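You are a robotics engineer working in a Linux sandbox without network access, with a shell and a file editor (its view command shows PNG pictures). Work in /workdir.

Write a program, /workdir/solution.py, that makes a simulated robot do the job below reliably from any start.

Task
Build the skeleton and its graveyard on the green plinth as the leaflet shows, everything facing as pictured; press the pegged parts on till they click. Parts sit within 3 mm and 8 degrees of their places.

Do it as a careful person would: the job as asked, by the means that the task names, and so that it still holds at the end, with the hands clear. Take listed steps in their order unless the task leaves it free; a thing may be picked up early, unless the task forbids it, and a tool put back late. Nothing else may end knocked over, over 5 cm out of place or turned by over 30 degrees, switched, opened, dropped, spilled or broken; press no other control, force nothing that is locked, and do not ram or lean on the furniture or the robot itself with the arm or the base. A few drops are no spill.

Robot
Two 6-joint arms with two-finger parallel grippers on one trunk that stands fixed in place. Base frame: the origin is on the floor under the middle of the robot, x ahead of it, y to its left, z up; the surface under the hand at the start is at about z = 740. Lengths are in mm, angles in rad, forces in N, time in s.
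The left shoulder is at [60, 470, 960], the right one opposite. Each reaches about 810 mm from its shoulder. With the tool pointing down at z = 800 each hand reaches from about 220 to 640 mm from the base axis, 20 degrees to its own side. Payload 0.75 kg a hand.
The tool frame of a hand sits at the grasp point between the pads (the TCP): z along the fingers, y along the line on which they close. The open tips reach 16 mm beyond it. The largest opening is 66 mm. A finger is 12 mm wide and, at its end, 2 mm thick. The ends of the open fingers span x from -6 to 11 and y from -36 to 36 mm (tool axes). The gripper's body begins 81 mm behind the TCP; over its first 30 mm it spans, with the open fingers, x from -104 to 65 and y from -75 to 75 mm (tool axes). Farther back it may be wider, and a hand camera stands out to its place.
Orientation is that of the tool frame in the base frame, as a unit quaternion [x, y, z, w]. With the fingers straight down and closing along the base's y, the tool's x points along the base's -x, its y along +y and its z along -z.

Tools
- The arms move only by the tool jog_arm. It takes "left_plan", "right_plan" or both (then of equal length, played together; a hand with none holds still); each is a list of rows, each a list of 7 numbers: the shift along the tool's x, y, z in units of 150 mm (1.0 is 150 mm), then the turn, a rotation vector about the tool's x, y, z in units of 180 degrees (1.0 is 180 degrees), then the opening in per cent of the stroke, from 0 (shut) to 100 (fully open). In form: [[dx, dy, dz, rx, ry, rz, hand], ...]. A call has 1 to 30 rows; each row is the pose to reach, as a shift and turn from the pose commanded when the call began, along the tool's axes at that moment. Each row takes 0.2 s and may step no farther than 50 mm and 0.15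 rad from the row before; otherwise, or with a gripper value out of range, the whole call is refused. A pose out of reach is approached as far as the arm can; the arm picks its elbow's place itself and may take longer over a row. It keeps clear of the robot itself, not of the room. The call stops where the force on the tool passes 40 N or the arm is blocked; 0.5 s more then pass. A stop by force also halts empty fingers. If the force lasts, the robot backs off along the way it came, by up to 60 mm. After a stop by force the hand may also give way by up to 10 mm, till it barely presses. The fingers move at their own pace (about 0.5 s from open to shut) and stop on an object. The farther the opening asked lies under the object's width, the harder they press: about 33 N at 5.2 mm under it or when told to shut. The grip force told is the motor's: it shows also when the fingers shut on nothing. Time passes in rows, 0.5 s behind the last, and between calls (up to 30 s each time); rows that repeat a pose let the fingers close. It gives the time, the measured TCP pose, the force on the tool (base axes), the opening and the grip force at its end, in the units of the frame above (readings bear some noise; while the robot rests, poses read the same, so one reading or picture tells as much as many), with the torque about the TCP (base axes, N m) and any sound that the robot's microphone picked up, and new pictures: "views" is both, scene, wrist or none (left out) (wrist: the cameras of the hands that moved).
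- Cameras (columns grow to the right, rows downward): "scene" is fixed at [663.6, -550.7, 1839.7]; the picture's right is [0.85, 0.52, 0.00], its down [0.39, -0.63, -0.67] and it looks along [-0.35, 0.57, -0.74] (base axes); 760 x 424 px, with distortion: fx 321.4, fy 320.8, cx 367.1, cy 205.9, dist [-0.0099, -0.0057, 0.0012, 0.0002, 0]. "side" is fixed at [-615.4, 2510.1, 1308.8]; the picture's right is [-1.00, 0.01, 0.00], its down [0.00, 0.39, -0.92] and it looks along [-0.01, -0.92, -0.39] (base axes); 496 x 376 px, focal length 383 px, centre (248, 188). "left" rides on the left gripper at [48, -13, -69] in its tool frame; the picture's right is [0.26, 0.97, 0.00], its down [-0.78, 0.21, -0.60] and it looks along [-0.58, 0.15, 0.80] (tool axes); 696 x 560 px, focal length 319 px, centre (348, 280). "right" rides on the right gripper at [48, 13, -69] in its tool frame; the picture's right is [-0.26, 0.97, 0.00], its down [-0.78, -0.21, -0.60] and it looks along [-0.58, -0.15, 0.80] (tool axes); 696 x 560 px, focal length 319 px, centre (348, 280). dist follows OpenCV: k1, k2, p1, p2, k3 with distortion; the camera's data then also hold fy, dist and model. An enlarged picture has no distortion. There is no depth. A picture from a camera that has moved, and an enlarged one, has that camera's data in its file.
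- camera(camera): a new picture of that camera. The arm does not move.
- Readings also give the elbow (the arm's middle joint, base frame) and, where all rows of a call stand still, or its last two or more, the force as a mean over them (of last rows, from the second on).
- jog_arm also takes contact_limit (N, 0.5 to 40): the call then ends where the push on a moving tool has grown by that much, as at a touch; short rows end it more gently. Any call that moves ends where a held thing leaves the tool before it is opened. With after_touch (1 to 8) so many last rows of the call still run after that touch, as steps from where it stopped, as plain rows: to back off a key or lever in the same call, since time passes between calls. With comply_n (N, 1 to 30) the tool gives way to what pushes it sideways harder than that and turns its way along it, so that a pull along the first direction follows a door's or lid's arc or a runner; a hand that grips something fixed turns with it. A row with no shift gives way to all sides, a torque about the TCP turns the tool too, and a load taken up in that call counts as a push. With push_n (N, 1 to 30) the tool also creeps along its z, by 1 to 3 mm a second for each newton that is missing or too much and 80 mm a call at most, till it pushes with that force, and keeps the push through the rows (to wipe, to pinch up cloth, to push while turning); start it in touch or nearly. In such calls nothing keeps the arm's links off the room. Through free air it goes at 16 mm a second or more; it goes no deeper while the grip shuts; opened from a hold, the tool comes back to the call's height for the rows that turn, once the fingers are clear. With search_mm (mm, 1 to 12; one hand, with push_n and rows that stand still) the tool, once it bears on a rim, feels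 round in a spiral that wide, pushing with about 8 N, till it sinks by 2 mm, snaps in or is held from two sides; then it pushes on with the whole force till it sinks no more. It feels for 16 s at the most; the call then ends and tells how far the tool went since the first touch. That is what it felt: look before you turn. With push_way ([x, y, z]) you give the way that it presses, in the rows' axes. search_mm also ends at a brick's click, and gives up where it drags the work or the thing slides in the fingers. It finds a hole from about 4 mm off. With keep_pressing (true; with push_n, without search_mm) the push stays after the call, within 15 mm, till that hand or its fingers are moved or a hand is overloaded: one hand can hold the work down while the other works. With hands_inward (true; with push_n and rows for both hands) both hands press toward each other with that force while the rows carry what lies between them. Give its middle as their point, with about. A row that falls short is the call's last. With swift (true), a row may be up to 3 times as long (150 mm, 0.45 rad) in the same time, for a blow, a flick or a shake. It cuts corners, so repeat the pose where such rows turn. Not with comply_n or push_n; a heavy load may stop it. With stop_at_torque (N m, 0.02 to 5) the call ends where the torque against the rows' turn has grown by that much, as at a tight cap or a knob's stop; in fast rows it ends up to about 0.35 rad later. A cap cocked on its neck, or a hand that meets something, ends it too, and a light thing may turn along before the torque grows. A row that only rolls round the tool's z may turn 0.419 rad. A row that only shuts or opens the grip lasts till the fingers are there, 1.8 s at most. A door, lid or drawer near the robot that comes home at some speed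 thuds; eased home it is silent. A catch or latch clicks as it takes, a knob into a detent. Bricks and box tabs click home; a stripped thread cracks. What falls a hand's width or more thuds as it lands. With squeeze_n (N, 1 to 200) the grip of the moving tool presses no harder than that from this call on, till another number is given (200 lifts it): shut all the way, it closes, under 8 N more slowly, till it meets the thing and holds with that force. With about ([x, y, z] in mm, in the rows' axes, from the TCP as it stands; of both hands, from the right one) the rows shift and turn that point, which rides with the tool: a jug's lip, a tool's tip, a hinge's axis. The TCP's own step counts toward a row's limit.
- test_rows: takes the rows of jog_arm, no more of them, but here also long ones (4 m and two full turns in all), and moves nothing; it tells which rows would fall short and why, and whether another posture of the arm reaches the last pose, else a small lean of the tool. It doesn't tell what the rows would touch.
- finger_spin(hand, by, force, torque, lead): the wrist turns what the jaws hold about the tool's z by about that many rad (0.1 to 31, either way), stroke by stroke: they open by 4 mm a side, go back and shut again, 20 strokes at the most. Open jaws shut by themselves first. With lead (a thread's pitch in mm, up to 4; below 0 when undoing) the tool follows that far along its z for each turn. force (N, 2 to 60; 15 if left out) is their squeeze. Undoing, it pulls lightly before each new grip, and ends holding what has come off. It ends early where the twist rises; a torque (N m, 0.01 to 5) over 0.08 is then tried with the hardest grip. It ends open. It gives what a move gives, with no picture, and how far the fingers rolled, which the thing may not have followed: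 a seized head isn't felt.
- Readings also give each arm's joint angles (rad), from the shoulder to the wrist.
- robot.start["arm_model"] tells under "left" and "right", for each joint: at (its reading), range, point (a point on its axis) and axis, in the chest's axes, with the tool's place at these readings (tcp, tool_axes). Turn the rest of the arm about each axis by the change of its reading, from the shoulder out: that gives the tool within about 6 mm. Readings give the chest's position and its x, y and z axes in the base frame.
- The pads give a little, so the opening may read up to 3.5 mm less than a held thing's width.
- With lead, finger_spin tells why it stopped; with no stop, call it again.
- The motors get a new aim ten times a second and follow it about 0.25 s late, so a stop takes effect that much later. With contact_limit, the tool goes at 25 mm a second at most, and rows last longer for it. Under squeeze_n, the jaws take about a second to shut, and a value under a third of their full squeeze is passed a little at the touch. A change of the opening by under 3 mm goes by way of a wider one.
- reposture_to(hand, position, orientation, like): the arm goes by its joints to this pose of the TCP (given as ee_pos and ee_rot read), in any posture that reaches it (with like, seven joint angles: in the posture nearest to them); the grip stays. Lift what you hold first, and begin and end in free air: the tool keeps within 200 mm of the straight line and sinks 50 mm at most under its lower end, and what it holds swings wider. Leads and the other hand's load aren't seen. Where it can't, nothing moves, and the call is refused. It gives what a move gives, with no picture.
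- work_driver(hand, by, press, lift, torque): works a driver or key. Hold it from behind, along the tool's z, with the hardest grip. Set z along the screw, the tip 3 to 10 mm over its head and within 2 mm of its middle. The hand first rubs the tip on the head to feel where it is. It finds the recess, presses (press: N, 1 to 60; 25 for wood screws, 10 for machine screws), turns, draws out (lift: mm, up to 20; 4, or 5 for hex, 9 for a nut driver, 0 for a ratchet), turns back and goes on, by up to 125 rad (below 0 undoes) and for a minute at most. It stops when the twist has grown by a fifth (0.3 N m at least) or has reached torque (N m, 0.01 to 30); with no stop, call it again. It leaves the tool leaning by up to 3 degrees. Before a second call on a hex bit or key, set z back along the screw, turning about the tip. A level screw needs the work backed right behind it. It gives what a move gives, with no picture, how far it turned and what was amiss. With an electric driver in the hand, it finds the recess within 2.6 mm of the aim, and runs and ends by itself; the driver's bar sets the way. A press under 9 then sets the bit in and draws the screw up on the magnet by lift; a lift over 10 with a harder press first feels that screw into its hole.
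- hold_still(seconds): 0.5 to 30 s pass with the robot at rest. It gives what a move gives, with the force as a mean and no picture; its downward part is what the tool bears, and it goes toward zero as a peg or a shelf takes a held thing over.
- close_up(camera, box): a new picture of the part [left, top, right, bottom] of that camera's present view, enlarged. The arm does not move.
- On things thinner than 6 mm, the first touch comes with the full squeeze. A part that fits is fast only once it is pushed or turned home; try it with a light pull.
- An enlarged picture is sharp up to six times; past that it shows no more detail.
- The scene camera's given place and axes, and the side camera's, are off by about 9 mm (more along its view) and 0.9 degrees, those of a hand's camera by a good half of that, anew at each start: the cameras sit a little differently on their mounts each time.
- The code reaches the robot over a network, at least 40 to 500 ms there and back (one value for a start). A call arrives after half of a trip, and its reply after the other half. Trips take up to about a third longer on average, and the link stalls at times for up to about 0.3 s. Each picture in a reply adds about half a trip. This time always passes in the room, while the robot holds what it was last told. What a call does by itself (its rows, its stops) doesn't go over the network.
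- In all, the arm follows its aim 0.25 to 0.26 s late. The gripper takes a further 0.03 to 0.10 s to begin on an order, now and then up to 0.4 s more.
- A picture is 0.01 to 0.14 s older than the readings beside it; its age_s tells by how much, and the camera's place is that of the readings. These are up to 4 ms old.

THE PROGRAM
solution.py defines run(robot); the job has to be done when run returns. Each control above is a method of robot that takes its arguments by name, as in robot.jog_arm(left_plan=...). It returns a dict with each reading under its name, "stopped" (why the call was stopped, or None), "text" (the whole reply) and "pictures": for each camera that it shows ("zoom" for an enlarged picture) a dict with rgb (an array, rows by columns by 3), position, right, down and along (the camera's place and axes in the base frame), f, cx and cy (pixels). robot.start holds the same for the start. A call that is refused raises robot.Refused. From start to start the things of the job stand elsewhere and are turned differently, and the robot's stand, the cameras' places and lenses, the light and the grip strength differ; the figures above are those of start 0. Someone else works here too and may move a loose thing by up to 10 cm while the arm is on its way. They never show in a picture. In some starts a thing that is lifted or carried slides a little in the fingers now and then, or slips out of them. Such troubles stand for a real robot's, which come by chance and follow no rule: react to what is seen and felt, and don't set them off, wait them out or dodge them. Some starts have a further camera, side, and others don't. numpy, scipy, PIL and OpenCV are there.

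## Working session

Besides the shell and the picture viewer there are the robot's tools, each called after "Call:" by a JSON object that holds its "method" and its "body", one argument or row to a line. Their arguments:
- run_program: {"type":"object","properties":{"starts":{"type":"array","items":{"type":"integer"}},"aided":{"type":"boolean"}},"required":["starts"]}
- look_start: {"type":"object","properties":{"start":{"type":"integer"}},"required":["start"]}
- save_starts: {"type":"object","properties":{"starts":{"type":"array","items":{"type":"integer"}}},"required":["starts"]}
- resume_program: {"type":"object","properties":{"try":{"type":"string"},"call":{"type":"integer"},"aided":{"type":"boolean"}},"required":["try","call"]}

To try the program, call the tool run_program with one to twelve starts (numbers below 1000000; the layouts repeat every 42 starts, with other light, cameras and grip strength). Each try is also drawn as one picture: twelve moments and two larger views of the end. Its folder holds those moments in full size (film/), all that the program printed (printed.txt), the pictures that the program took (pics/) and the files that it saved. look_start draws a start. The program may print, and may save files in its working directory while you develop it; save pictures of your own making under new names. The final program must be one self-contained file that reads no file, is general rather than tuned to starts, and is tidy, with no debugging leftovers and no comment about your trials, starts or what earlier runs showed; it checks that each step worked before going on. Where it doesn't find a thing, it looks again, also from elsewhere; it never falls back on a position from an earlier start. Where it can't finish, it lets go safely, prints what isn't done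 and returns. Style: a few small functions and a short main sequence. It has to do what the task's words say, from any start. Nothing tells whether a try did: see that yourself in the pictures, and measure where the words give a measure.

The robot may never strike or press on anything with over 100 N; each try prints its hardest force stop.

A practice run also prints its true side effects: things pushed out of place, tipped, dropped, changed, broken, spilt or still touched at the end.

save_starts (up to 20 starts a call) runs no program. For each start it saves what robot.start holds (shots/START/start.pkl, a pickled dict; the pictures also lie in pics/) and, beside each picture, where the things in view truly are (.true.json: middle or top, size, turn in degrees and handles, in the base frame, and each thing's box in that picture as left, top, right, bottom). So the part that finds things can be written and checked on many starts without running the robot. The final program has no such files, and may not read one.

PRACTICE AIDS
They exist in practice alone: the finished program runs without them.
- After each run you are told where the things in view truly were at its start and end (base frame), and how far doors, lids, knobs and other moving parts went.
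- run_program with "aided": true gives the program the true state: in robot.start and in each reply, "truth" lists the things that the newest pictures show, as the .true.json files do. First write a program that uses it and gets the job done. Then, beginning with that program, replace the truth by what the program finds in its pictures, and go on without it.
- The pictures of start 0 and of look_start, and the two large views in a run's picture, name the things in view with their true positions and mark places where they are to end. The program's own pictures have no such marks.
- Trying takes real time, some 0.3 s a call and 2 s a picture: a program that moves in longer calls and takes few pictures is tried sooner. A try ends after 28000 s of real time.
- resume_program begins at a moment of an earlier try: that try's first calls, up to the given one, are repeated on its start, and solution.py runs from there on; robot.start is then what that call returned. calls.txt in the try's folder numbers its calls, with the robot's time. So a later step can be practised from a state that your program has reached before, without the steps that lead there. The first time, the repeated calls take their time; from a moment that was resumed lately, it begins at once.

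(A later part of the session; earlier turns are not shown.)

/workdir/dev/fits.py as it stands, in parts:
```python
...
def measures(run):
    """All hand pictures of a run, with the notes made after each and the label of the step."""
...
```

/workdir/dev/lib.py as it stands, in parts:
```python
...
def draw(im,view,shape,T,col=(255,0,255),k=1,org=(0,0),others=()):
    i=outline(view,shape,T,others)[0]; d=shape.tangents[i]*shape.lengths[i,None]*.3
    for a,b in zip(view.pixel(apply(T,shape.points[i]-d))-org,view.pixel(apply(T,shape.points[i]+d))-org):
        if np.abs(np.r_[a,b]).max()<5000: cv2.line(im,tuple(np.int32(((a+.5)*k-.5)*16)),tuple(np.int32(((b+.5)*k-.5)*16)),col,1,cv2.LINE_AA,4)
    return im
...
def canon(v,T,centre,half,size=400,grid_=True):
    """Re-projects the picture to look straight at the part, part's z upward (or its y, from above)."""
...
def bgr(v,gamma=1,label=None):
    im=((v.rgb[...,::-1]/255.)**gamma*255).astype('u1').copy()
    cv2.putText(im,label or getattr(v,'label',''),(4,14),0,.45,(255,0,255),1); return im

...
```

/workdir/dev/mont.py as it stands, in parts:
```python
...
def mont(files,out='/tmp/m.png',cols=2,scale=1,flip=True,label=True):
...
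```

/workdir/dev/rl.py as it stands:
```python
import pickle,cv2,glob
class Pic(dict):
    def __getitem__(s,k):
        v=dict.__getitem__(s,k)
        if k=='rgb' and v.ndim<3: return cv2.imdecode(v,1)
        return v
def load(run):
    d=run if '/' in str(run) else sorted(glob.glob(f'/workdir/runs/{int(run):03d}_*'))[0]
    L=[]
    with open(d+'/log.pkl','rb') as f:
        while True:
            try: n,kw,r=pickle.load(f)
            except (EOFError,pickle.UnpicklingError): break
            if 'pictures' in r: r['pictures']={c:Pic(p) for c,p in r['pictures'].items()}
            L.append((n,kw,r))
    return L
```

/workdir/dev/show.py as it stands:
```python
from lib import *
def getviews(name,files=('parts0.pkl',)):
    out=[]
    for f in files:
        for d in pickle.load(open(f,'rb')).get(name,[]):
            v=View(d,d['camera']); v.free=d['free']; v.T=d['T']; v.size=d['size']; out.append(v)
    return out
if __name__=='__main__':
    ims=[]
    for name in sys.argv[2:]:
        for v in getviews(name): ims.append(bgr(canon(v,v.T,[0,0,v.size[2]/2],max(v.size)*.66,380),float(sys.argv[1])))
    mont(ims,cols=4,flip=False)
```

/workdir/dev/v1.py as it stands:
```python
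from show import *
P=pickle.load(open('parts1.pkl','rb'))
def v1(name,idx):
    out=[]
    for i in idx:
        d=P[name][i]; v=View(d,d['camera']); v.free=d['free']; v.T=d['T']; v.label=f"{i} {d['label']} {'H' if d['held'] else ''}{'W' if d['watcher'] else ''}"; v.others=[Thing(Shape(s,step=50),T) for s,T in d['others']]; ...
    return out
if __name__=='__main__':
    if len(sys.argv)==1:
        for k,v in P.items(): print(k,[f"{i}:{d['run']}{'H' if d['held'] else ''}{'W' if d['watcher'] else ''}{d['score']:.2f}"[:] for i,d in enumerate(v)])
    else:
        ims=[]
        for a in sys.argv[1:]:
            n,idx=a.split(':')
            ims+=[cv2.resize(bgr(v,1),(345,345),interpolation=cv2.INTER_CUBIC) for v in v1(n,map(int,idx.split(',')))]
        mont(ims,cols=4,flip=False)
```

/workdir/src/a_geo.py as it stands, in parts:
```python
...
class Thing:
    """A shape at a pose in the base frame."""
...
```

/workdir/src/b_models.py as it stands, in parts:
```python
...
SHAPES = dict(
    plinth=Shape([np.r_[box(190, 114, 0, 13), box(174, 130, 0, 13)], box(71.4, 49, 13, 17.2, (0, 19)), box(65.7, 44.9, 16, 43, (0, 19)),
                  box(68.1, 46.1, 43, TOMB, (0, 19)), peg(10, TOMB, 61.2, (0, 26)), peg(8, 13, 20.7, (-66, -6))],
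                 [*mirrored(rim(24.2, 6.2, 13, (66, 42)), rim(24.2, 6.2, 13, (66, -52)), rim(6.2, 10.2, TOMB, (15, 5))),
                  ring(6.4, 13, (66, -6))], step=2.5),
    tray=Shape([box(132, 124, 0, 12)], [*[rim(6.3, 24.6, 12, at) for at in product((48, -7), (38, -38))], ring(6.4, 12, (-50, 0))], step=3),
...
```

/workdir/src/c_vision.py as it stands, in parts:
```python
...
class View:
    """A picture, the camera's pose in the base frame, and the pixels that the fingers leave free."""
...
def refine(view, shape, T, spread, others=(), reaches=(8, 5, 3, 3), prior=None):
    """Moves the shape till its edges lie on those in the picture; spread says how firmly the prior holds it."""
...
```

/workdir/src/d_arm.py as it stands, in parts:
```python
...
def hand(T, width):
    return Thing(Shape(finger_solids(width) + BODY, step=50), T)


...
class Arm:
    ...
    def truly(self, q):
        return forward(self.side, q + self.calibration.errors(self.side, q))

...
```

View /tmp/m.png

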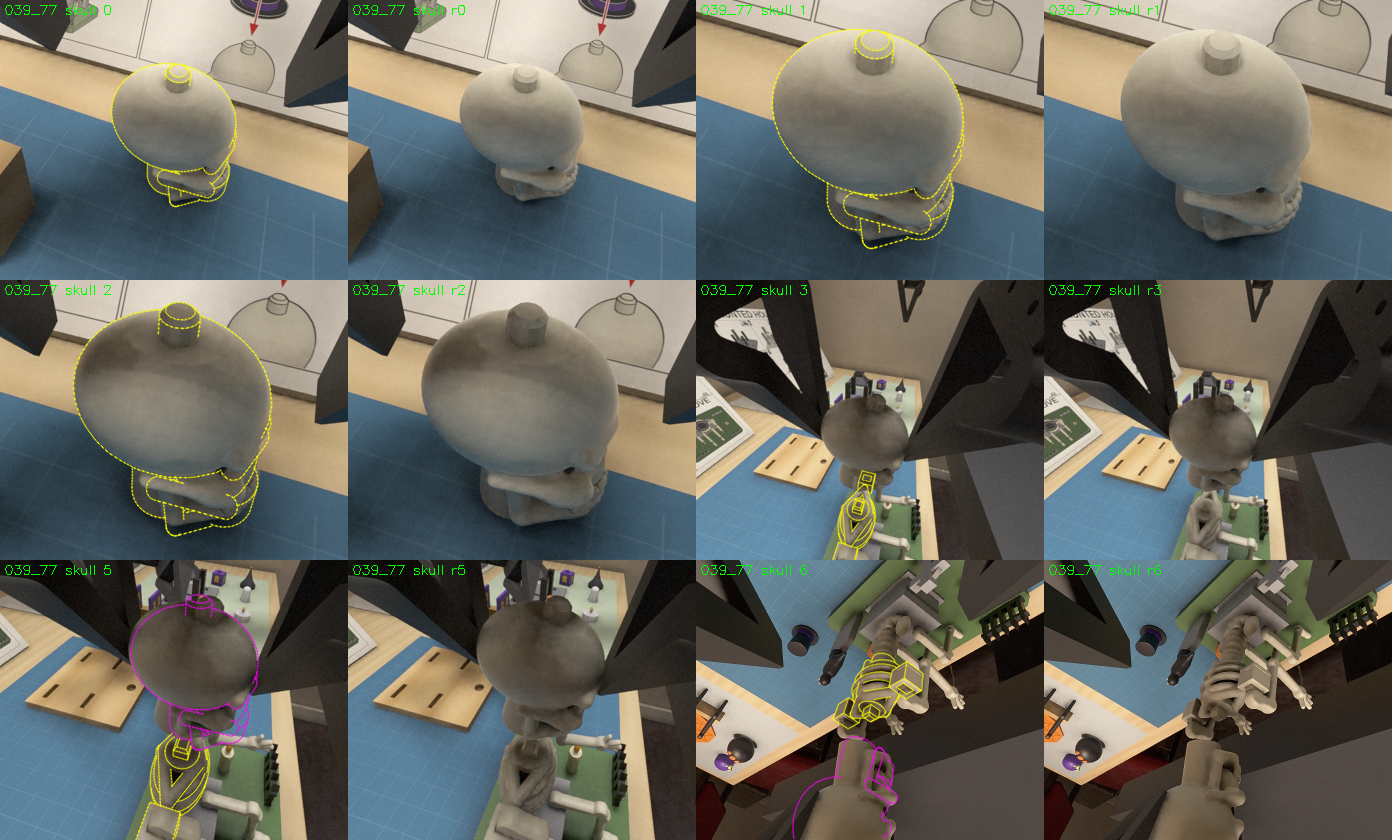

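```bash
cd /workdir/dev; cat gather.py | head -60; echo ------; cat bundle.py | head -90; echo -----; cat mont.py; ls ../runs | tail -30
```

```text
from fits import *
P={}
for run in sys.argv[1:]:
    V=[v for v in measures(run) if any(n['what']=='fit' for n in v.notes)]
    for a,b in zip(V[::2],V[1::2]):
        Fa,Fb=([n for n in v.notes if n['what']=='fit'] for v in (a,b))
        if len(Fa)<2 or len(Fb)<2: continue
        for v,F in ((a,Fa),(b,Fb)):
            for n,m in (F,F[::-1]):
                sh=SHAPES[n['name']]; oth=[Thing(SHAPES[m['name']],m['T'])]
                if v is b: oth.append(hand(Fb[1]['T']@inv(Fa[1]['T'])@a.tool,a.width+3))
                f=refine(v,sh,n['T'],(2,2,2,.02,.02,.02),oth,(3,))
                if f.score>.33 and f.length>250:
                    w=canon(v,n['T'],sh.middle,sh.radius+5,int(2*(sh.radius+5)*(5.5 if sh.radius<80 else 3)))
                    P.setdefault(n['name'],[]).append(dict(rgb=w.rgb,f=w.f,cx=w.centre[0]+.5,cy=w.centre[1]+.5,camera=w.camera,free=w.free,T=n['T'],others=[(o.shape.solids,o.T) for o in oth],label=w.label,score=f.score,held=n['j']%2,watcher=v is b,run=run))
pickle.dump(P,open('parts1.pkl','wb'))
for k,v in P.items(): print(k,[f"{i}:{d['label']} {d['score']:.2f}" for i,d in enumerate(v) if d['watcher']][:14],len(v))
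------
from vis import *
def verts(m): return np.concatenate(list(m[0])+[l for l,n in m[1]])
def bundle(model,par,free,views,Ts,reaches=(6,4,3,3,2,2),shared=None,others=None,psig=2.,sig=None,verbose=True,step=1.5):
    """model(par)->(solids,rims). Ts: shape in camera per view. Poses are free per view (sig) unless sig is tiny."""
    par=dict(par); p0=dict(par); Ts=list(Ts); T0=list(Ts); nf=len(free)
    sig=np.array([20,20,20,.1,.1,.1]) if sig is None else np.array(sig,float)
    for reach in reaches:
        m=model(par); sh=Shape(*m,step=step); V0=verts(m)
        dV=[(verts(model({**par,k:par[k]+1e-4}))-V0)/1e-4 for k in free]
        dV=np.stack(dV,-1)
        A=np.eye(nf)/psig**2; b=np.array([p0[k]-par[k] for k in free])/psig**2; keep=[]; sc=[]
        for k,(v,T) in enumerate(zip(views,Ts)):
            T,s,o=fit(sh,v,T,sig=sig,reaches=(reach,),full=True,T0=T0[k],others=others[k] if others else ()); Ts[k]=T; sc.append(s)
            if o is None: continue
            i=o['i']; n=o['n']; Pc=apply(T,sh.P[i]); e=((o['tgt']-v.px(Pc))*n).sum(1)
            g=v.f/Pc[:,2:]*np.c_[n,-(n*Pc[:,:2]).sum(1)/Pc[:,2]]@T[:3,:3]
            Jp=np.c_[g,np.cross(sh.P[i],g)]
            dP=dV[sh.idx[i,0]]*(1-sh.t[i,:,None])+dV[sh.idx[i,1]]*sh.t[i,:,None]
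            Jq=np.einsum('ni,nik->nk',g,dP)
            s_=max(.8,reach*.5); W=o['w']/(1+(e/s_)**2)**2/s_**2*.2
            Wp=np.diag(1/sig**2)
            Hpp=Jp.T@(Jp*W[:,None])+Wp; Hpq=Jp.T@(Jq*W[:,None]); K=np.linalg.solve(Hpp,Hpq)
            A+=Jq.T@(Jq*W[:,None])-Hpq.T@K; b+=Jq.T@(W*e)-K.T@(Jp.T@(W*e)-Wp@twist(inv(T0[k])@T))
        d=np.linalg.solve(A,b)
        for k,x in zip(free,d): par[k]+=x
    if verbose:
        print('score %.2f'%np.mean(sc),' '.join(f'{k}={par[k]:.2f}({s:.2f})' for k,s in zip(free,np.sqrt(np.diag(inv(A))))))
    return par,Ts,sc
def finger_mask(views):
    m=np.max([cv2.GaussianBlur(v.rgb,(0,0),1).max(2) for v in views],0)<135
    return 1-cv2.dilate(cv2.morphologyEx(m.astype('u1'),cv2.MORPH_OPEN,np.ones((3,3))),np.ones((11,11)))
-----
import sys,cv2,numpy as np,os
def mont(files,out='/tmp/m.png',cols=2,scale=1,flip=True,label=True):
    ims=[]
    for f in files:
        im=cv2.imread(f) if isinstance(f,str) else f
        if flip: im=im[::-1,::-1].copy()
        if scale!=1: im=cv2.resize(im,None,fx=scale,fy=scale,interpolation=cv2.INTER_AREA if scale<1 else cv2.INTER_CUBIC)
        if label and isinstance(f,str): cv2.putText(im,os.path.basename(f)[:-4],(4,16),0,0.5,(255,0,255),1)
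        ims.append(im)
    h=max(i.shape[0] for i in ims); w=max(i.shape[1] for i in ims)
    rows=(len(ims)+cols-1)//cols
    M=np.zeros((rows*h,cols*w,3),np.uint8)
    for k,i in enumerate(ims): M[k//cols*h:k//cols*h+i.shape[0],k%cols*w:k%cols*w+i.shape[1]]=i
    cv2.imwrite(out,M)
if __name__=='__main__':
    mont(sys.argv[4:],cols=int(sys.argv[1]),scale=float(sys.argv[2]),flip=sys.argv[3]=='1')
037_start25
037_start27
037_start28
037_start29
037_start31
037_start9
038_start51
038_start57
038_start59
038_start61
038_start64
038_start65
038_start67
038_start69
038_start70
038_start71
038_start73
038_start74
039_start115
039_start72
039_start75
039_start76
039_start77
039_start78
039_start79
039_start80
039_start81
039_start82
039_start83
039_start99
```

```bash
cd /workdir/dev; export OMP_NUM_THREADS=1; python - <<'E'
import json,glob
S={}
for f in sorted(glob.glob('/workdir/shots/*/pics/*scene*.true.json'))[:60]:
    t=json.load(open(f)); t=t['things'] if isinstance(t,dict) else t
    for x in t:
        if 'skull' in x['name']: S[f.split('/')[3]]=(x.get('size'),x.get('foot_top_z'))
print(S)
E
grep -h "locate skull\|sighted skull" ../runs/03[89]*/out.txt | awk '{print $3}' | sort -n | tr '\n' ' '; echo; cat t5[0-4].py | head -80; ls -la parts*.pkl
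```

```text
{'0': ([40.0, 52.0, 66.0], [740.0, 806.0]), '1': ([40.0, 52.0, 66.0], [740.0, 806.0]), '10': ([40.0, 52.0, 66.0], [740.0, 806.0]), '11': ([40.0, 52.0, 66.0], [740.0, 806.0]), '12': ([40.0, 52.0, 66.0], [740.0, 806.0]), '13': ([40.0, 52.0, 66.0], [740.0, 806.0]), '14': ([40.0, 52.0, 66.0], [740.0, 806.0]), '15': ([40.0, 52.0, 66.0], [740.0, 806.0]), '16': ([40.0, 52.0, 66.0], [740.0, 806.0]), '17': ([40.0, 52.0, 66.0], [740.0, 806.0]), '18': ([40.0, 52.0, 66.0], [740.0, 806.0]), '19': ([40.0, 52.0, 66.0], [740.0, 806.0]), '2': ([40.0, 52.0, 66.0], [740.0, 806.0]), '20': ([40.0, 52.0, 66.0], [740.0, 806.0]), '21': ([40.0, 52.0, 66.0], [740.0, 806.0]), '22': ([40.0, 52.0, 66.0], [740.0, 806.0]), '23': ([40.0, 52.0, 66.0], [740.0, 806.0]), '24': ([40.0, 52.0, 66.0], [740.0, 806.0]), '25': ([40.0, 52.0, 66.0], [740.0, 806.0]), '26': ([40.0, 52.0, 66.0], [740.0, 806.0]), '27': ([40.0, 52.0, 66.0], [740.0, 806.0]), '28': ([40.0, 52.0, 66.0], [740.0, 806.0]), '29': ([40.0, 52.0, 66.0], [740.0, 806.0]), '3': ([40.0, 52.0, 66.0], [740.0, 806.0]), '30': ([40.0, 52.0, 66.0], [740.0, 806.0]), '31': ([40.0, 52.0, 66.0], [740.0, 806.0]), '32': ([40.0, 52.0, 66.0], [740.0, 806.0]), '33': ([40.0, 52.0, 66.0], [740.0, 806.0]), '34': ([40.0, 52.0, 66.0], [740.0, 806.0]), '35': ([40.0, 52.0, 66.0], [740.0, 806.0]), '36': ([40.0, 52.0, 66.0], [740.0, 806.0]), '37': ([40.0, 52.0, 66.0], [740.0, 806.0]), '38': ([40.0, 52.0, 66.0], [740.0, 806.0]), '39': ([40.0, 52.0, 66.0], [740.0, 806.0]), '4': ([40.0, 52.0, 66.0], [740.0, 806.0]), '40': ([40.0, 52.0, 66.0], [740.0, 806.0]), '41': ([40.0, 52.0, 66.0], [740.0, 806.0]), '42': ([40.0, 52.0, 66.0], [740.0, 806.0]), '43': ([40.0, 52.0, 66.0], [740.0, 806.0]), '44': ([40.0, 52.0, 66.0], [740.0, 806.0]), '45': ([40.0, 52.0, 66.0], [740.0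, 806.0]), '5': ([40.0, 52.0, 66.0], [740.0, 806.0]), '6': ([40.0, 52.0, 66.0], [740.0, 806.0]), '7': ([40.0, 52.0, 66.0], [740.0, 806.0]), '8': ([40.0, 52.0, 66.0], [740.0, 806.0]), '84': ([40.0, 52.0, 66.0], [740.0, 806.0]), '85': ([40.0, 52.0, 66.0], [740.0, 806.0]), '9': ([40.0, 52.0, 66.0], [740.0, 806.0])}
0.21 0.25 0.38 0.38 0.45 0.47 0.5 0.52 0.52 0.54 0.55 0.55 0.56 0.56 0.57 0.57 0.57 0.57 0.58 0.58 0.59 0.59 0.59 0.59 0.59 0.59 0.59 0.59 0.59 0.59 0.59 0.59 0.6 0.6 0.6 0.6 0.6 0.6 0.6 0.6 0.6 0.61 0.61 0.61 0.61 0.61 0.61 0.61 0.61 0.61 0.61 0.61 0.61 0.62 0.62 0.62 0.62 0.63 0.63 0.63 0.63 0.63 0.63 0.63 0.64 0.64 0.65 0.65 0.65 0.65 0.66 0.66 0.66 0.66 0.67 0.67 0.67 0.67 0.68 0.68 0.69 0.69 0.69 0.69 0.7 0.7 0.7 0.7 0.71 0.71 0.72 0.73 0.73 0.74 0.74 0.74 0.74 0.74 0.76 0.77 0.78 0.8 0.81 0.82 0.83 
from eps import *
from rl import Pic
def setup(f):
    e=pickle.load(open(f'/tmp/eps/{f}.pkl','rb'))
    class R(Dummy):
        def camera(s,camera): return {'pictures':{camera:s.start['pictures'][camera]}}
        def note(s,*a,**k): pass
        def test_rows(s,**k): return {'text':''}
    g=dict(globals()); exec(open('/workdir/dev/common.py').read(),g)
    t=g['restore'](R(e['start']),e['state'])[0]; A={a.side:a for a in t.arms}
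    for a in t.arms: a.q=a.aim(a.home); a.command=a.q+SAG; a.width=66.
    t.views=[A[s].view(Pic(p)) for s,p in e['survey']]
    part=next(p for p in t.named(e['label']) if p.stack[-1].name!='plinth'); t.things=t.others(part)
    groups=[]
    for n,s,p,w in e['pics']:
        if n=='camera': groups.append((A[s],Pic(p),[],w))
        else: groups[-1][2].append(Pic(p))
    known=[x.middle for x in t.named(part.name)]
    tr=max([x for k,x in e['truth'].items() if k[0]==TN[part.name]],key=lambda x:min([norm(np.array(x['centre'])-m) for m in known] or [0]))
    return t,part,groups,np.array(tr['centre']),tr
if __name__=='__main__':
    ims=[]
    for f in sys.argv[1:]:
        f,*k=f.split(':'); t,part,groups,c,tr=setup(f)
        for j in k or [0]:
            a,p,zs,a.width=groups[int(j)]; v=a.view(p)
            known=unchanged(t,v)|traced(v,t.things,5)|v.covered([x for x in t.things if x.name not in TOPS],4)
            im=bgr(v,.8,' '); im[known]=im[known]//2
            S=list(sights(t,v,known,[]))
            for i,s in enumerate(S): cv2.putText(im,str(i),tuple(np.int32(v.pixel(s))),0,.6,(0,255,255),2)
            cv2.circle(im,tuple(np.int32(v.pixel(c))),30,(0,0,255),1); im=cv2.resize(im,None,fx=.72,fy=.72,interpolation=cv2.INTER_AREA); cv2.putText(im,f,(4,14),0,.5,(0,255,0),1); ims.append(im)
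    mont(ims,cols=3,flip=False)
from fits import *
from collections import defaultdict
C=defaultdict(list)
for run in sys.argv[1:]:
    cnt=defaultdict(int)
    for v in measures('/workdir/runs/'+run.replace('_','_start')):
        for n in v.notes:
            if n['what']=='placed' and cnt[n['name'],v.side]<1 or n['what']=='fit' and 'j' not in n and n['name']==v.step and cnt[n['name'],v.side,0]<1:
                k=(n['name'],v.side) if n['what']=='placed' else (n['name'],v.side,0); cnt[k]+=1
                m=v.covered([Thing(SHAPES[n['name']],n['T'])])&(v.free>0)
                if m.sum()>200: r,g,b=np.median(v.image[m],0); C[n['name']].append((r,g/r,b/r))
            if n['what']=='fit' and n['name']=='plinth' and cnt['p',v.side]<1:
                cnt['p',v.side]+=1; m=v.mask(PLINTH.solids[:1],inv(v.camera)@n['T'])&(v.free>0); r,g,b=np.median(v.image[m],0); C['plinth'].append((r,g/r,b/r))
            if n['what']=='fit' and n['name']=='tray' and cnt['t',v.side]<1:
                cnt['t',v.side]+=1; m=v.mask(TRAY.solids[:1],inv(v.camera)@n['T'])&(v.free>0); r,g,b=np.median(v.image[m],0); C['tray'].append((r,g/r,b/r))
                m=v.mask(TRAY.solids[:1],inv(v.camera)@n['T'],15)&~m&(v.free>0); r,g,b=np.median(v.image[m],0); C['mat'].append((r,g/r,b/r))
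for k,v in C.items():
    v=np.array(v); print(f'{k:11}',len(v),'r',np.percentile(v[:,0],[0,50,100]),'g/r',np.percentile(v[:,1],[0,50,100]),'b/r',np.percentile(v[:,2],[0,50,100]))
from t50 import *
import time,lib
for f in sys.argv[1:]:
    t,part,groups,c,tr=setup(f); t0=time.time(); out=[]; n=0
    for a,p,zs,a.width in groups[:4]:
        v=a.view(p)
        known=unchanged(t,v)|traced(v,t.things,5)|v.covered([x for x in t.things if x.name not in TOPS],4)
        S=list(sights(t,v,known,[])); Zs=[a.view(z) for z in zs]; Zs=[z for z in Zs if norm(z.camera-v.camera)<5]
        for s in S:
            z=min(Zs,key=lambda z:norm(z.pixel(s)-[348,280]),default=None)
            if z is None or norm(z.pixel(s)-[348,280])>230: out.append(f'(miss {norm(s-c):.0f})'); continue
            z=a.view(z.picture); z.free[traced(z,t.things,round(4*z.f/v.f))]=0
            fit=recognise(t,z,part,fallen_poses(t,z,part,s),36); n+=1
            d=norm(apply(lowered(z,fit.T,apply(fit.T,part.shape.middle)[2]-c[2]),part.shape.middle)-c)
            out.append(f"{'TRUE' if d<15 else 'f' if norm(s-c)>45 else 'NEAR'} {fit.score:.2f}/{fit.length/part.shape.radius:.1f}/{fit.evidence:.0f}{'' if has_colour(z,part,fit.T) else 'c'}")
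        out.append('|')
    print(f,round((time.time()-t0)/max(n,1),1),*out,flush=True)
from t50 import *
import time
t,part,groups,c,tr=setup('037_17_pumpkin'); a,p,zs,a.width=groups[0]; z=a.view(zs[0])
for n in SHAPES:
    if n in TOPS: continue
    q=Part(n,flat(*c[:2],TABLE)); R=q.rests(); G=fallen_poses(t,z,q,c); t0=time.time()
    for T in G[:20]: outline(z,q.shape,T,t.things)
    t1=time.time()
    for T in G[:20]: outline(z,q.shape,T,())
    print(n,len(R),len(G),len(q.shape.points),sum(map(len,q.shape.planes)),round((t1-t0)/20*1000),round((time.time()-t1)/20*1000),'ms')
from t50 import *
import lib
def why(t,part,seats):
-rw-r--r-- 1 agent agent 162197189 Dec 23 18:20 parts0.pkl
-rw-r--r-- 1 agent agent 323991115 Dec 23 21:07 parts1.pkl
```

```bash
cd /workdir/dev; export OMP_NUM_THREADS=1; cat > g2.py <<'E'
from fits import *
name=sys.argv[1]; P=[]
sh=SHAPES[name]
for run in sys.argv[2:]:
    V=measures(run); seen=0
    for k,v in enumerate(V):
        F=[n for n in v.notes if n['what'] in('fit','placed') and n['name']==name]
        if not F or v.step not in(name,'hat' if name=='skull' else name): continue
        n=F[-1]; oth=[Thing(SHAPES[m['name']],m['T']) for m in v.notes if m['what']=='fit' and m['name']!=name and 'j' in m]
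        kind={None:'free',0:'base',2:'base',1:'own',3:'watch'}[n.get('j')]
        if n['what']=='placed': kind='placed'
        if kind=='watch':
            a=V[k-1]; Fa=[m for m in a.notes if m['what']=='fit' and m.get('j')==1]
            if not Fa: continue
            tool=a.arm.truly(a.q0)
            oth.append(hand(n['T']@inv(Fa[-1]['T'])@tool,a.width+3))
        if sum(d['run']==run and d['kind']==kind for d in P)>=(8 if '77' in run[-2:] else 3): continue
        try: f=refine(v,sh,n['T'],(2,2,2,.02,.02,.02),oth,(3,))
        except Exception as e: print(e); continue
        w=canon(v,n['T'],sh.middle,sh.radius+2,480)
        P.append(dict(rgb=w.rgb,f=w.f,cx=w.centre[0]+.5,cy=w.centre[1]+.5,camera=w.camera,free=w.free,T=n['T'],others=[(o.shape.solids,o.T) for o in oth],label=w.label,score=f.score,kind=kind,run=run,k=k))
        v.__dict__.pop('_v',None)
    del V
pickle.dump(P,open(f'/tmp/{name}.pkl','wb'))
print([f"{i}:{d['kind'][0]} {d['label']} {d['score']:.2f}" for i,d in enumerate(P) if d['kind']in('watch','placed')],len(P))
E
time python g2.py skull ../runs/039_* ../runs/038_*
```

```text
['4:w az169 el7 0.45', '6:w az168 el10 0.47', '8:w az169 el12 0.45', '9:p az169 el13 0.45', '17:w az14 el4 0.48', '19:w az16 el8 0.52', '21:w az15 el11 0.49', '22:p az14 el11 0.46', '30:w az166 el7 0.46', '32:w az167 el9 0.48', '34:w az165 el11 0.44', '35:p az166 el13 0.48', '43:w az18 el3 0.54', '45:w az19 el7 0.54', '47:w az19 el9 0.54', '48:p az18 el11 0.46', '56:w az30 el16 0.27', '58:w az-1 el17 0.29', '60:w az62 el5 0.32', '62:w az-31 el22 0.28', '64:w az-75 el8 0.37', '66:w az-75 el11 0.35', '68:w az-77 el11 0.33', '70:w az-60 el41 0.31', '75:w az16 el3 0.52', '77:w az16 el7 0.53', '79:w az15 el10 0.52', '80:p az14 el11 0.50', '88:w az13 el4 0.52', '90:w az13 el7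 0.54', '92:w az13 el10 0.50', '93:p az11 el11 0.49', '101:w az16 el5 0.50', '103:w az15 el8 0.52', '105:w az16 el11 0.49', '106:p az14 el11 0.51', '114:w az18 el5 0.52', '116:w az19 el9 0.52', '118:w az17 el12 0.53', '119:p az17 el12 0.48', '127:w az17 el4 0.53', '129:w az18 el8 0.53', '131:w az18 el11 0.52', '132:p az16 el11 0.49', '140:w az15 el2 0.53', '142:w az17 el7 0.54', '144:w az16 el9 0.52', '145:p az14 el10 0.50', '153:w az15 el5 0.54', '155:w az15 el8 0.55', '157:w az15 el11 0.51', '158:p az14 el11 0.49', '166:w az166 el3 0.47', '168:w az164 el8 0.47', '170:w az164 el10 0.46', '171:p az167 el11 0.41', '179:w az14 el4 0.49', '181:w az15 el8 0.51', '183:w az14 el10 0.48', '184:p az13 el10 0.47', '192:w az164 el2 0.46', '194:w az164 el6 0.47', '196:w az164 el7 0.45', '197:p az-166 el14 0.44', '205:w az166 el8 0.48', '207:w az166 el9 0.45', '209:w az167 el12 0.45', '210:p az167 el14 0.49', '218:w az17 el5 0.54', '220:w az18 el10 0.54', '222:w az18 el13 0.49', '223:p az16 el13 0.47', '231:w az167 el4 0.47', '233:w az165 el8 0.47', '235:w az166 el10 0.47', '236:p az167 el11 0.47', '244:w az165 el5 0.39', '246:w az165 el9 0.43', '248:w az165 el11 0.40', '249:p az165 el12 0.41', '257:w az15 el5 0.52', '259:w az15 el8 0.53', '261:w az15 el11 0.52', '262:p az13 el12 0.52'] 266
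real	0m16.355s
user	0m14.825s
sys	0m2.132s
```

```bash
cd /workdir/dev; export OMP_NUM_THREADS=1; cat > s2.py <<'E'
from lib import *
def getv(d):
    v=View(d,d['camera']); v.free=d['free']; v.label=d['label']; return v
def show(P,idx,sh,lines=True,cols=4,k=1,gamma=.6,Ts=None):
    ims=[]
    for i in idx:
        d=P[i]; v=getv(d); im=bgr(v,gamma,f"{i} {d['kind']} {d['label']}")
        if k!=1: im=cv2.resize(im,None,fx=k,fy=k,interpolation=cv2.INTER_AREA if k<1 else cv2.INTER_CUBIC)
        if lines: draw(im,v,sh,d['T'] if Ts is None else Ts[i],(0,255,255),k)
        ims.append(im)
    return ims
if __name__=='__main__':
    P=pickle.load(open(f'/tmp/{sys.argv[1]}.pkl','rb')); idx=[int(i) for i in sys.argv[2].split(',')]
    mont(show(P,idx,SHAPES[sys.argv[1]],False)+show(P,idx,SHAPES[sys.argv[1]]),cols=len(idx),flip=False)
E
rm -f /tmp/m.png; python s2.py skull 119,56,66,197
```

```text
(no output)
```

View /tmp/m.png

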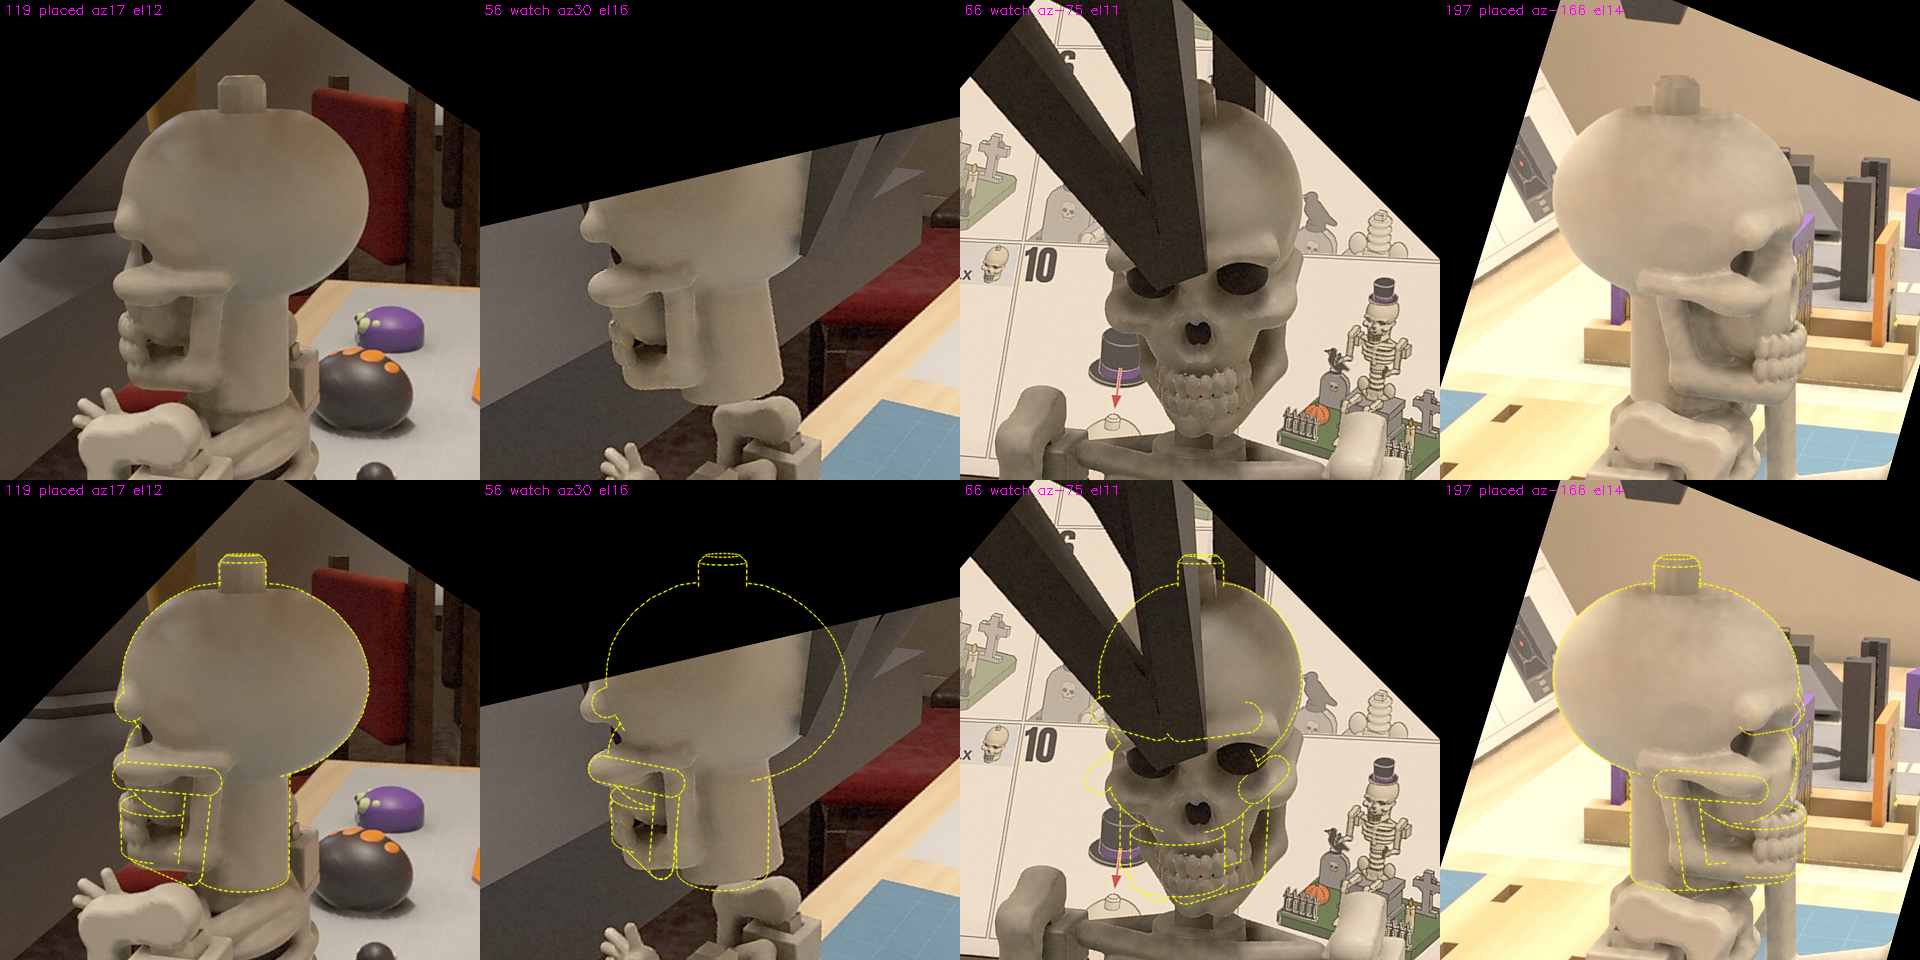

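```bash
cd /workdir/dev; grep -H "plan skull" ../runs/03[3-9]*/out.txt | cut -c9-150 | grep -v "w 39"; cat fit2.py; sed -n 1,40p f7.py
```

```text
034_start13/out.txt:  plan skull right cost 3.5 tilt 20 w 49 from [517.5 -42.6] goal [329.9  -3.   -1.6]
035_start24/out.txt:  plan skull right cost 5.63 tilt -5 w 49 from [348.1  45.5] goal [ 303.3 -328.7    2.4]
037_start23/out.txt:  plan skull right cost 6.46 lean 2.68 2.68 w 49 from [435.3 -66.1] goal [421.2 -62.2 756.6 110.3 -17.8 118.3]
037_start23/out.txt:  plan skull right cost 6.55 lean 2.68 2.68 w 49 from [421.2 -62.2] goal [482.2 -84.3 756.6 -13.7 -84.9 -19. ]
039_start77/out.txt:  plan skull left cost 3.51 lean 20.0 20.0 w 49 from [591.  141.7] goal [326.1  -6.8 883.3  -0.   -0.  -90.4]
039_start82/out.txt:  plan skull right cost 14.79 lean 24.43 24.43 w 49 from [301.3  94.6] goal [ 317.9 -411.9  756.7   64.4   66.1  -66. ]
039_start82/out.txt:  plan skull right cost 14.68 lean 24.43 24.43 w 49 from [294.4  92.7] goal [ 317.8 -411.9  756.7   64.2   66.2  -65.9]
from fitm import *
from v1 import v1
def both(name,long,src,origin,use0=None,use1=(),show=(0,1,2,3),k=5.5,shift=np.eye(4),gamma=1,**kw):
    raw=getviews(long); raw=[v for i,v in enumerate(raw) if use0 is None or i in use0]
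    views=[];Ts=[];oth=[]
    if raw:
        half=max(raw[0].size)*.62+6; size=int(2*half*k)
        views=[canon(v,v.T,[0,0,v.size[2]/2],half,size) for v in raw]; Ts=[v.T@origin for v in raw]; oth=[[] for v in raw]
    for v in v1(name,use1): views.append(v); Ts.append(v.T@shift); oth.append(v.others)
    for v in views: v.free[:4]=v.free[-4:]=v.free[:,:4]=v.free[:,-4:]=0
    out,sh,Tn,sc=bundle(src,views,Ts,others=oth,**kw)
    print(name,np.array(sc),'\n',out,'\n offset',np.mean([twist(inv(a)@T) for a,T in zip(Ts,Tn)],0)*[1,1,1,57,57,57],'bbox',sh.corners.min(0),sh.corners.max(0))
    return [draw(cv2.resize(bgr(views[i],gamma),(380,380),interpolation=cv2.INTER_CUBIC),views[i],sh,Tn[i],k=380/views[i].rgb.shape[0],others=oth[i]) for i in show]
from fit2 import *
ims=[]
ims+=both('plinth','none',"[np.r_[box(190,~113.6,~b=0,13),box(~174,130,~b,13)],box(~71.4,~49.1,13,~17.2,(0,19)),box(~67,~45,16,~l=42,(0,19)),box(~68.2,~46.1,~l,~t=53.3,(0,19)),peg(~9.9,~t,~61.2,(0,26),bevel=1.4),peg(~8.1,13,~20.7,(-66,-6))],[*mirrored(rim(24.2,6.2,13,(66,42)),rim(24.2,6.2,13,(66,-52)),rim(6.2,10.2,~t,(15,5))),ring(6.5,13,(66,-6))]",flat(0,0,0),use1=(0,1,8,9,19,20,27,28,35,36,39,40,52,53,54,55,56,57,58,59,61,63,65,67,69,71),show=(13,15,21,23),step=2.5,psig=2)
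mont(ims,cols=4,flip=False)
```

```bash
cd /workdir/dev; export OMP_NUM_THREADS=1; python - <<'E'
import pickle
P=pickle.load(open('/tmp/skull.pkl','rb'))
print([f"{i}:{d['kind'][0]} {d['label']} {d['score']:.2f}" for i,d in enumerate(P) if d['kind'] in('free',)])
E
```

```text
['0:f az-106 el73 0.69', '1:f az-106 el73 0.61', '2:f az-107 el68 0.60', '13:f az-80 el73 0.66', '14:f az-79 el73 0.61', '15:f az-77 el67 0.61', '26:f az-106 el69 0.64', '27:f az-106 el69 0.61', '28:f az-105 el63 0.58', '39:f az-82 el71 0.62', '40:f az-82 el71 0.59', '41:f az-81 el65 0.57', '52:f az-168 el53 0.55', '53:f az-169 el53 0.52', '54:f az-167 el49 0.50', '71:f az-78 el72 0.65', '72:f az-77 el71 0.60', '73:f az-75 el67 0.60', '84:f az109 el72 0.73', '85:f az108 el71 0.64', '86:f az108 el65 0.64', '97:f az102 el72 0.74', '98:f az103 el72 0.70', '99:f az103 el65 0.71', '110:f az-79 el72 0.59', '111:f az-79 el72 0.54', '112:f az-75 el67 0.59', '123:f az-72 el74 0.67', '124:f az-72 el74 0.62', '125:f az-70 el68 0.60', '136:f az-81 el72 0.63', '137:f az-80 el72 0.61', '138:f az-80 el66 0.62', '149:f az-80 el72 0.67', '150:f az-79 el73 0.60', '151:f az-75 el68 0.60', '162:f az72 el78 0.82', '163:f az72 el78 0.75', '164:f az73 el72 0.73', '175:f az-71 el71 0.61', '176:f az-71 el71 0.58', '177:f az-71 el67 0.58', '188:f az73 el80 0.80', '189:f az73 el80 0.74', '190:f az77 el74 0.74', '201:f az-103 el73 0.65', '202:f az-103 el74 0.59', '203:f az-102 el68 0.59', '214:f az-70 el70 0.58', '215:f az-70 el70 0.55', '216:f az-72 el64 0.52', '227:f az-101 el75 0.67', '228:f az-101 el75 0.63', '229:f az-101 el70 0.60', '240:f az-114 el71 0.66', '241:f az-115 el71 0.60', '242:f az-114 el66 0.59', '253:f az103 el73 0.78', '254:f az103 el73 0.70', '255:f az104 el67 0.74']
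```

```bash
cd /workdir/dev; cat fitm.py; grep -n -A14 "plan skull" ../runs/039_start82/out.txt | cut -c1-200 | head -50; rm -f /tmp/m.png; python - <<'E'
from s2 import *
P=pickle.load(open('/tmp/skull.pkl','rb'))
mont(show(P,[64,68,70,60,0,54,216,244],SHAPES['skull'],False),cols=4,flip=False)
E
```

```text
from show import *
import re
def parse(src):
    """numbers written ~12.5 are free; ~a=12.5 names one and ~a reuses it"""
    names={}; vals=[]
    def sub(m):
        nm,val=m.group(1),m.group(2)
        if val is None: return f'p[{names[nm]}]'
        vals.append(float(val))
        if nm: names[nm]=len(vals)-1
        return f'p[{len(vals)-1}]'
    code=re.sub(r'~(?:([a-z]\w*)=?)?(-?\d+\.?\d*)?',sub,src); return code,np.array(vals)
def build(code,p):
    m=eval('('+code+')',{**globals(),'p':p}); return m if isinstance(m,tuple) else (m,[])
def bundle(src,views,Ts,reaches=(8,6,4,3,3,2),sig=(2.5,2.5,2.5,.015,.015,.015),psig=1.,step=1.,others=None):
    code,p=parse(src); p0=p.copy(); Ts=list(Ts); T0=list(Ts); sig=np.array(sig,float)
    verts=lambda m:np.concatenate([*m[0],*m[1]])
    for it,reach in enumerate(reaches):
        m=build(code,p); sh=Shape(*m,step=step); V0=verts(m)
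        dV=np.stack([(verts(build(code,p+1e-5*e))-V0)/1e-5 for e in np.eye(len(p))],-1)
        A=np.eye(len(p))/psig**2; b=(p0-p)/psig**2; sc=[]
        for k,v in enumerate(views):
            oth=others[k] if others else ()
            if it==0:
                f=search(v,sh,[Ts[k]],5,sig,oth,axes=v.camera[:3,:2].T,keep=2,blur=5)[0]; Ts[k]=T0[k]=f.T
            f=refine(v,sh,Ts[k],sig,oth,(reach,),T0[k]); Ts[k]=T=f.T; sc.append(f.score)
            if f.information is None: continue
            o=f.dev; i=o['i']; n=o['n']; S=inv(v.camera)@T; Pc=apply(S,sh.points[i]); e=((o['tgt']-v.project(Pc))*n).sum(1)
            g=v.f/Pc[:,2:]*np.c_[n,-(n*Pc[:,:2]).sum(1)/Pc[:,2]]@S[:3,:3]
            Jp=np.c_[g,np.cross(sh.points[i],g)]
            Jq=np.einsum('ni,nik->nk',g,dV[sh.idx[i,0]]*(1-sh.t[i,:,None])+dV[sh.idx[i,1]]*sh.t[i,:,None])
            s_=max(.8,reach*.5); W=o['w']/(1+(e/s_)**2)**2/s_**2*.2; Wp=np.diag(1/sig**2)
            Hpp=Jp.T@(Jp*W[:,None])+Wp; Hpq=Jp.T@(Jq*W[:,None]); K=np.linalg.solve(Hpp,Hpq)
            A+=Jq.T@(Jq*W[:,None])-Hpq.T@K; b+=Jq.T@(W*e)-K.T@(Jp.T@(W*e)-Wp@twist(inv(T0[k])@T))
        p=p+np.linalg.solve(A,b)
    k=iter(p); out=re.sub(r'~([a-z]\w*=)?(-?\d+\.?\d*)',lambda m:'~'+(m.group(1) or '')+'%.1f'%next(k),src)
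    return out,Shape(*build(code,p),step=step),Ts,sc
def fitpart(name,src,origin,use=None,show=(0,1,2,3),gamma=1,files=('parts0.pkl',),k=5.5,**kw):
    raw=getviews(name,files); raw=[v for i,v in enumerate(raw) if use is None or i in use]
    half=max(raw[0].size)*.62+6; size=int(2*half*k)
    views=[canon(v,v.T,[0,0,v.size[2]/2],half,size) for v in raw]
    for v in views: v.free[:4]=v.free[-4:]=v.free[:,:4]=v.free[:,-4:]=0
    out,sh,Ts,sc=bundle(src,views,[v.T@origin for v in raw],**kw)
    print(name,np.array(sc),'\n',out,'\n offset',np.mean([twist(inv(v.T)@T) for v,T in zip(raw,Ts)],0),'bbox',sh.corners.min(0),sh.corners.max(0))
    return [draw(cv2.resize(bgr(views[i],gamma),(380,380),interpolation=cv2.INTER_CUBIC),views[i],sh,Ts[i],k=380/size) for i in show]
134:  plan skull right cost 3.65 lean 0.0 0.0 w 39 from [317.8  40.9] goal [ 524.4 -252.2  740.    -0.    -0.   -90. ]
135-  locate skull 0.21 3.91 [27.1  9.6  0.2 -0.   0.1 76.9]
136-TROUBLE Lost(skull)
137-  sight [309.9 111. ] 0.53 6.2 64.07 [ 1.   0.  -0.1]
138-  sight [279.3 137.7] 0.52 6.44 65.09 [ 1.   0.2 -0.2]
139-  sight [ 273.7 -116.2] 0.0 0.0 -inf [ 1.  -0.  -0.1]
140-  sight [291.1 156.6] 0.54 6.44 69.83 [ 1.   0.2 -0.2]
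141-  sight [298.7 100.3] 0.58 7.45 96.62 [ 1. -0. -0.]
142-  sight [314.3 125. ] 0.57 7.45 90.86 [ 1. -0. -0.]
143-found again skull None [299.5 127.1 759.1] [ 1.  -0.  -0.1]
144-  plan raven right cost 1.61 lean 0.0 0.0 w 15 from [401.3 -54.1] goal [ 528.  -260.8  740.    -0.    -0.   -90. ]
145-  locate raven 0.62 3.79 [ 1.4 -3.5  0.5  0.1  0.  -0.7]
146-  sighted raven 0.53 [-0.2  0.1  0.8  0.  -0.1  0. ]
147-  sighted raven 0.48 [-0.3  0.3  0.8 -0.1 -0.2  0.1]
148-  width 13.9 15 [0.  0.  0.8]
--
150:  plan skull right cost 14.79 lean 24.43 24.43 w 49 from [301.3  94.6] goal [ 317.9 -411.9  756.7   64.4   66.1  -66. ]
151-  locate skull 0.45 6.06 [-2.8  0.1 -0.1  0.3  1.4  2.7]
152-TROUBLE Lost(skull)
153-  sight [310.8 110.4] 0.5 6.43 58.71 [ 1.   0.2 -0.2]
154-  sight [279.1 137.9] 0.52 6.06 59.98 [ 1.  -0.  -0.1]
155-  sight [ 274.3 -115.8] 0.0 0.0 -inf [ 1.  -0.  -0.1]
156-  sight [289.8 156.3] 0.53 6.4 67.06 [ 1.   0.2 -0.2]
157-  sight [299.  100.9] 0.57 7.45 92.05 [ 1. -0. -0.]
158-  sight [314.8 126.2] 0.57 7.46 93.02 [ 1. -0. -0.]
159-  sight [293.8 154.5] 0.58 6.86 88.46 [ 1.  -0.  -0.1]
160-  sight [315. 111.] 0.59 6.86 90.68 [ 1.  -0.  -0.1]
161-  sight [270.3 121.5] 0.61 6.88 97.86 [ 1.  -0.  -0.1]
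162-  sight [367.7 233.5] 0.3 6.56 -1.32 [-0.2  0.9 -0.4]
163-found again skull None [292.5 125.1 759.1] [ 1.  -0.  -0.1]
164:  plan skull right cost 14.68 lean 24.43 24.43 w 49 from [294.4  92.7] goal [ 317.8 -411.9  756.7   64.2   66.2  -65.9]
165-  locate skull 0.47 6.19 [-3.6 -7.1  1.2  0.4  1.7  2.1]
166-  sighted skull 0.38 [-2.4  0.   0.4  0.1  0.8  0.6]
167-  sighted skull 0.38 [-1.6  0.4  0.3  0.1  0.6  0.5]
168-  width 49.3 49 [ 2.  -0.  -4.2]
169-  set down [ 1.1  2.9 -1.1  0.1  0.2  0.6]
170-  plan plinth right cost 0.0 lean 0.0 0.0 w 46 from [ 402.2 -210.8] goal [310.   0. 740.   0.   0. -90.]
171-  locate plinth 0.88 10.54 [ 0.6 -0.4  0.3 -0.2  0.   0. ]
172-  sighted plinth 0.88 [-0.1 -0.   0.3 -0.2  0.   0. ]
173-  sighted plinth 0.83 [-0.3 -0.7  0.1 -0.1  0.   0. ]
174-  width 43.8 46 [ 0.7  0.  -0.1]
175-  low way 85 0.01 1
176-  set down [-0.7 -0.1  1.3  0.   0.2 -0. ]
177-===== FENCE call 431 real 2097
178-  plan fence right cost 0.08 lean 0.0 0.0 w 6 from [ 440.6 -355.7] goal [258.  66. 753.   0.   0.  90.]
```

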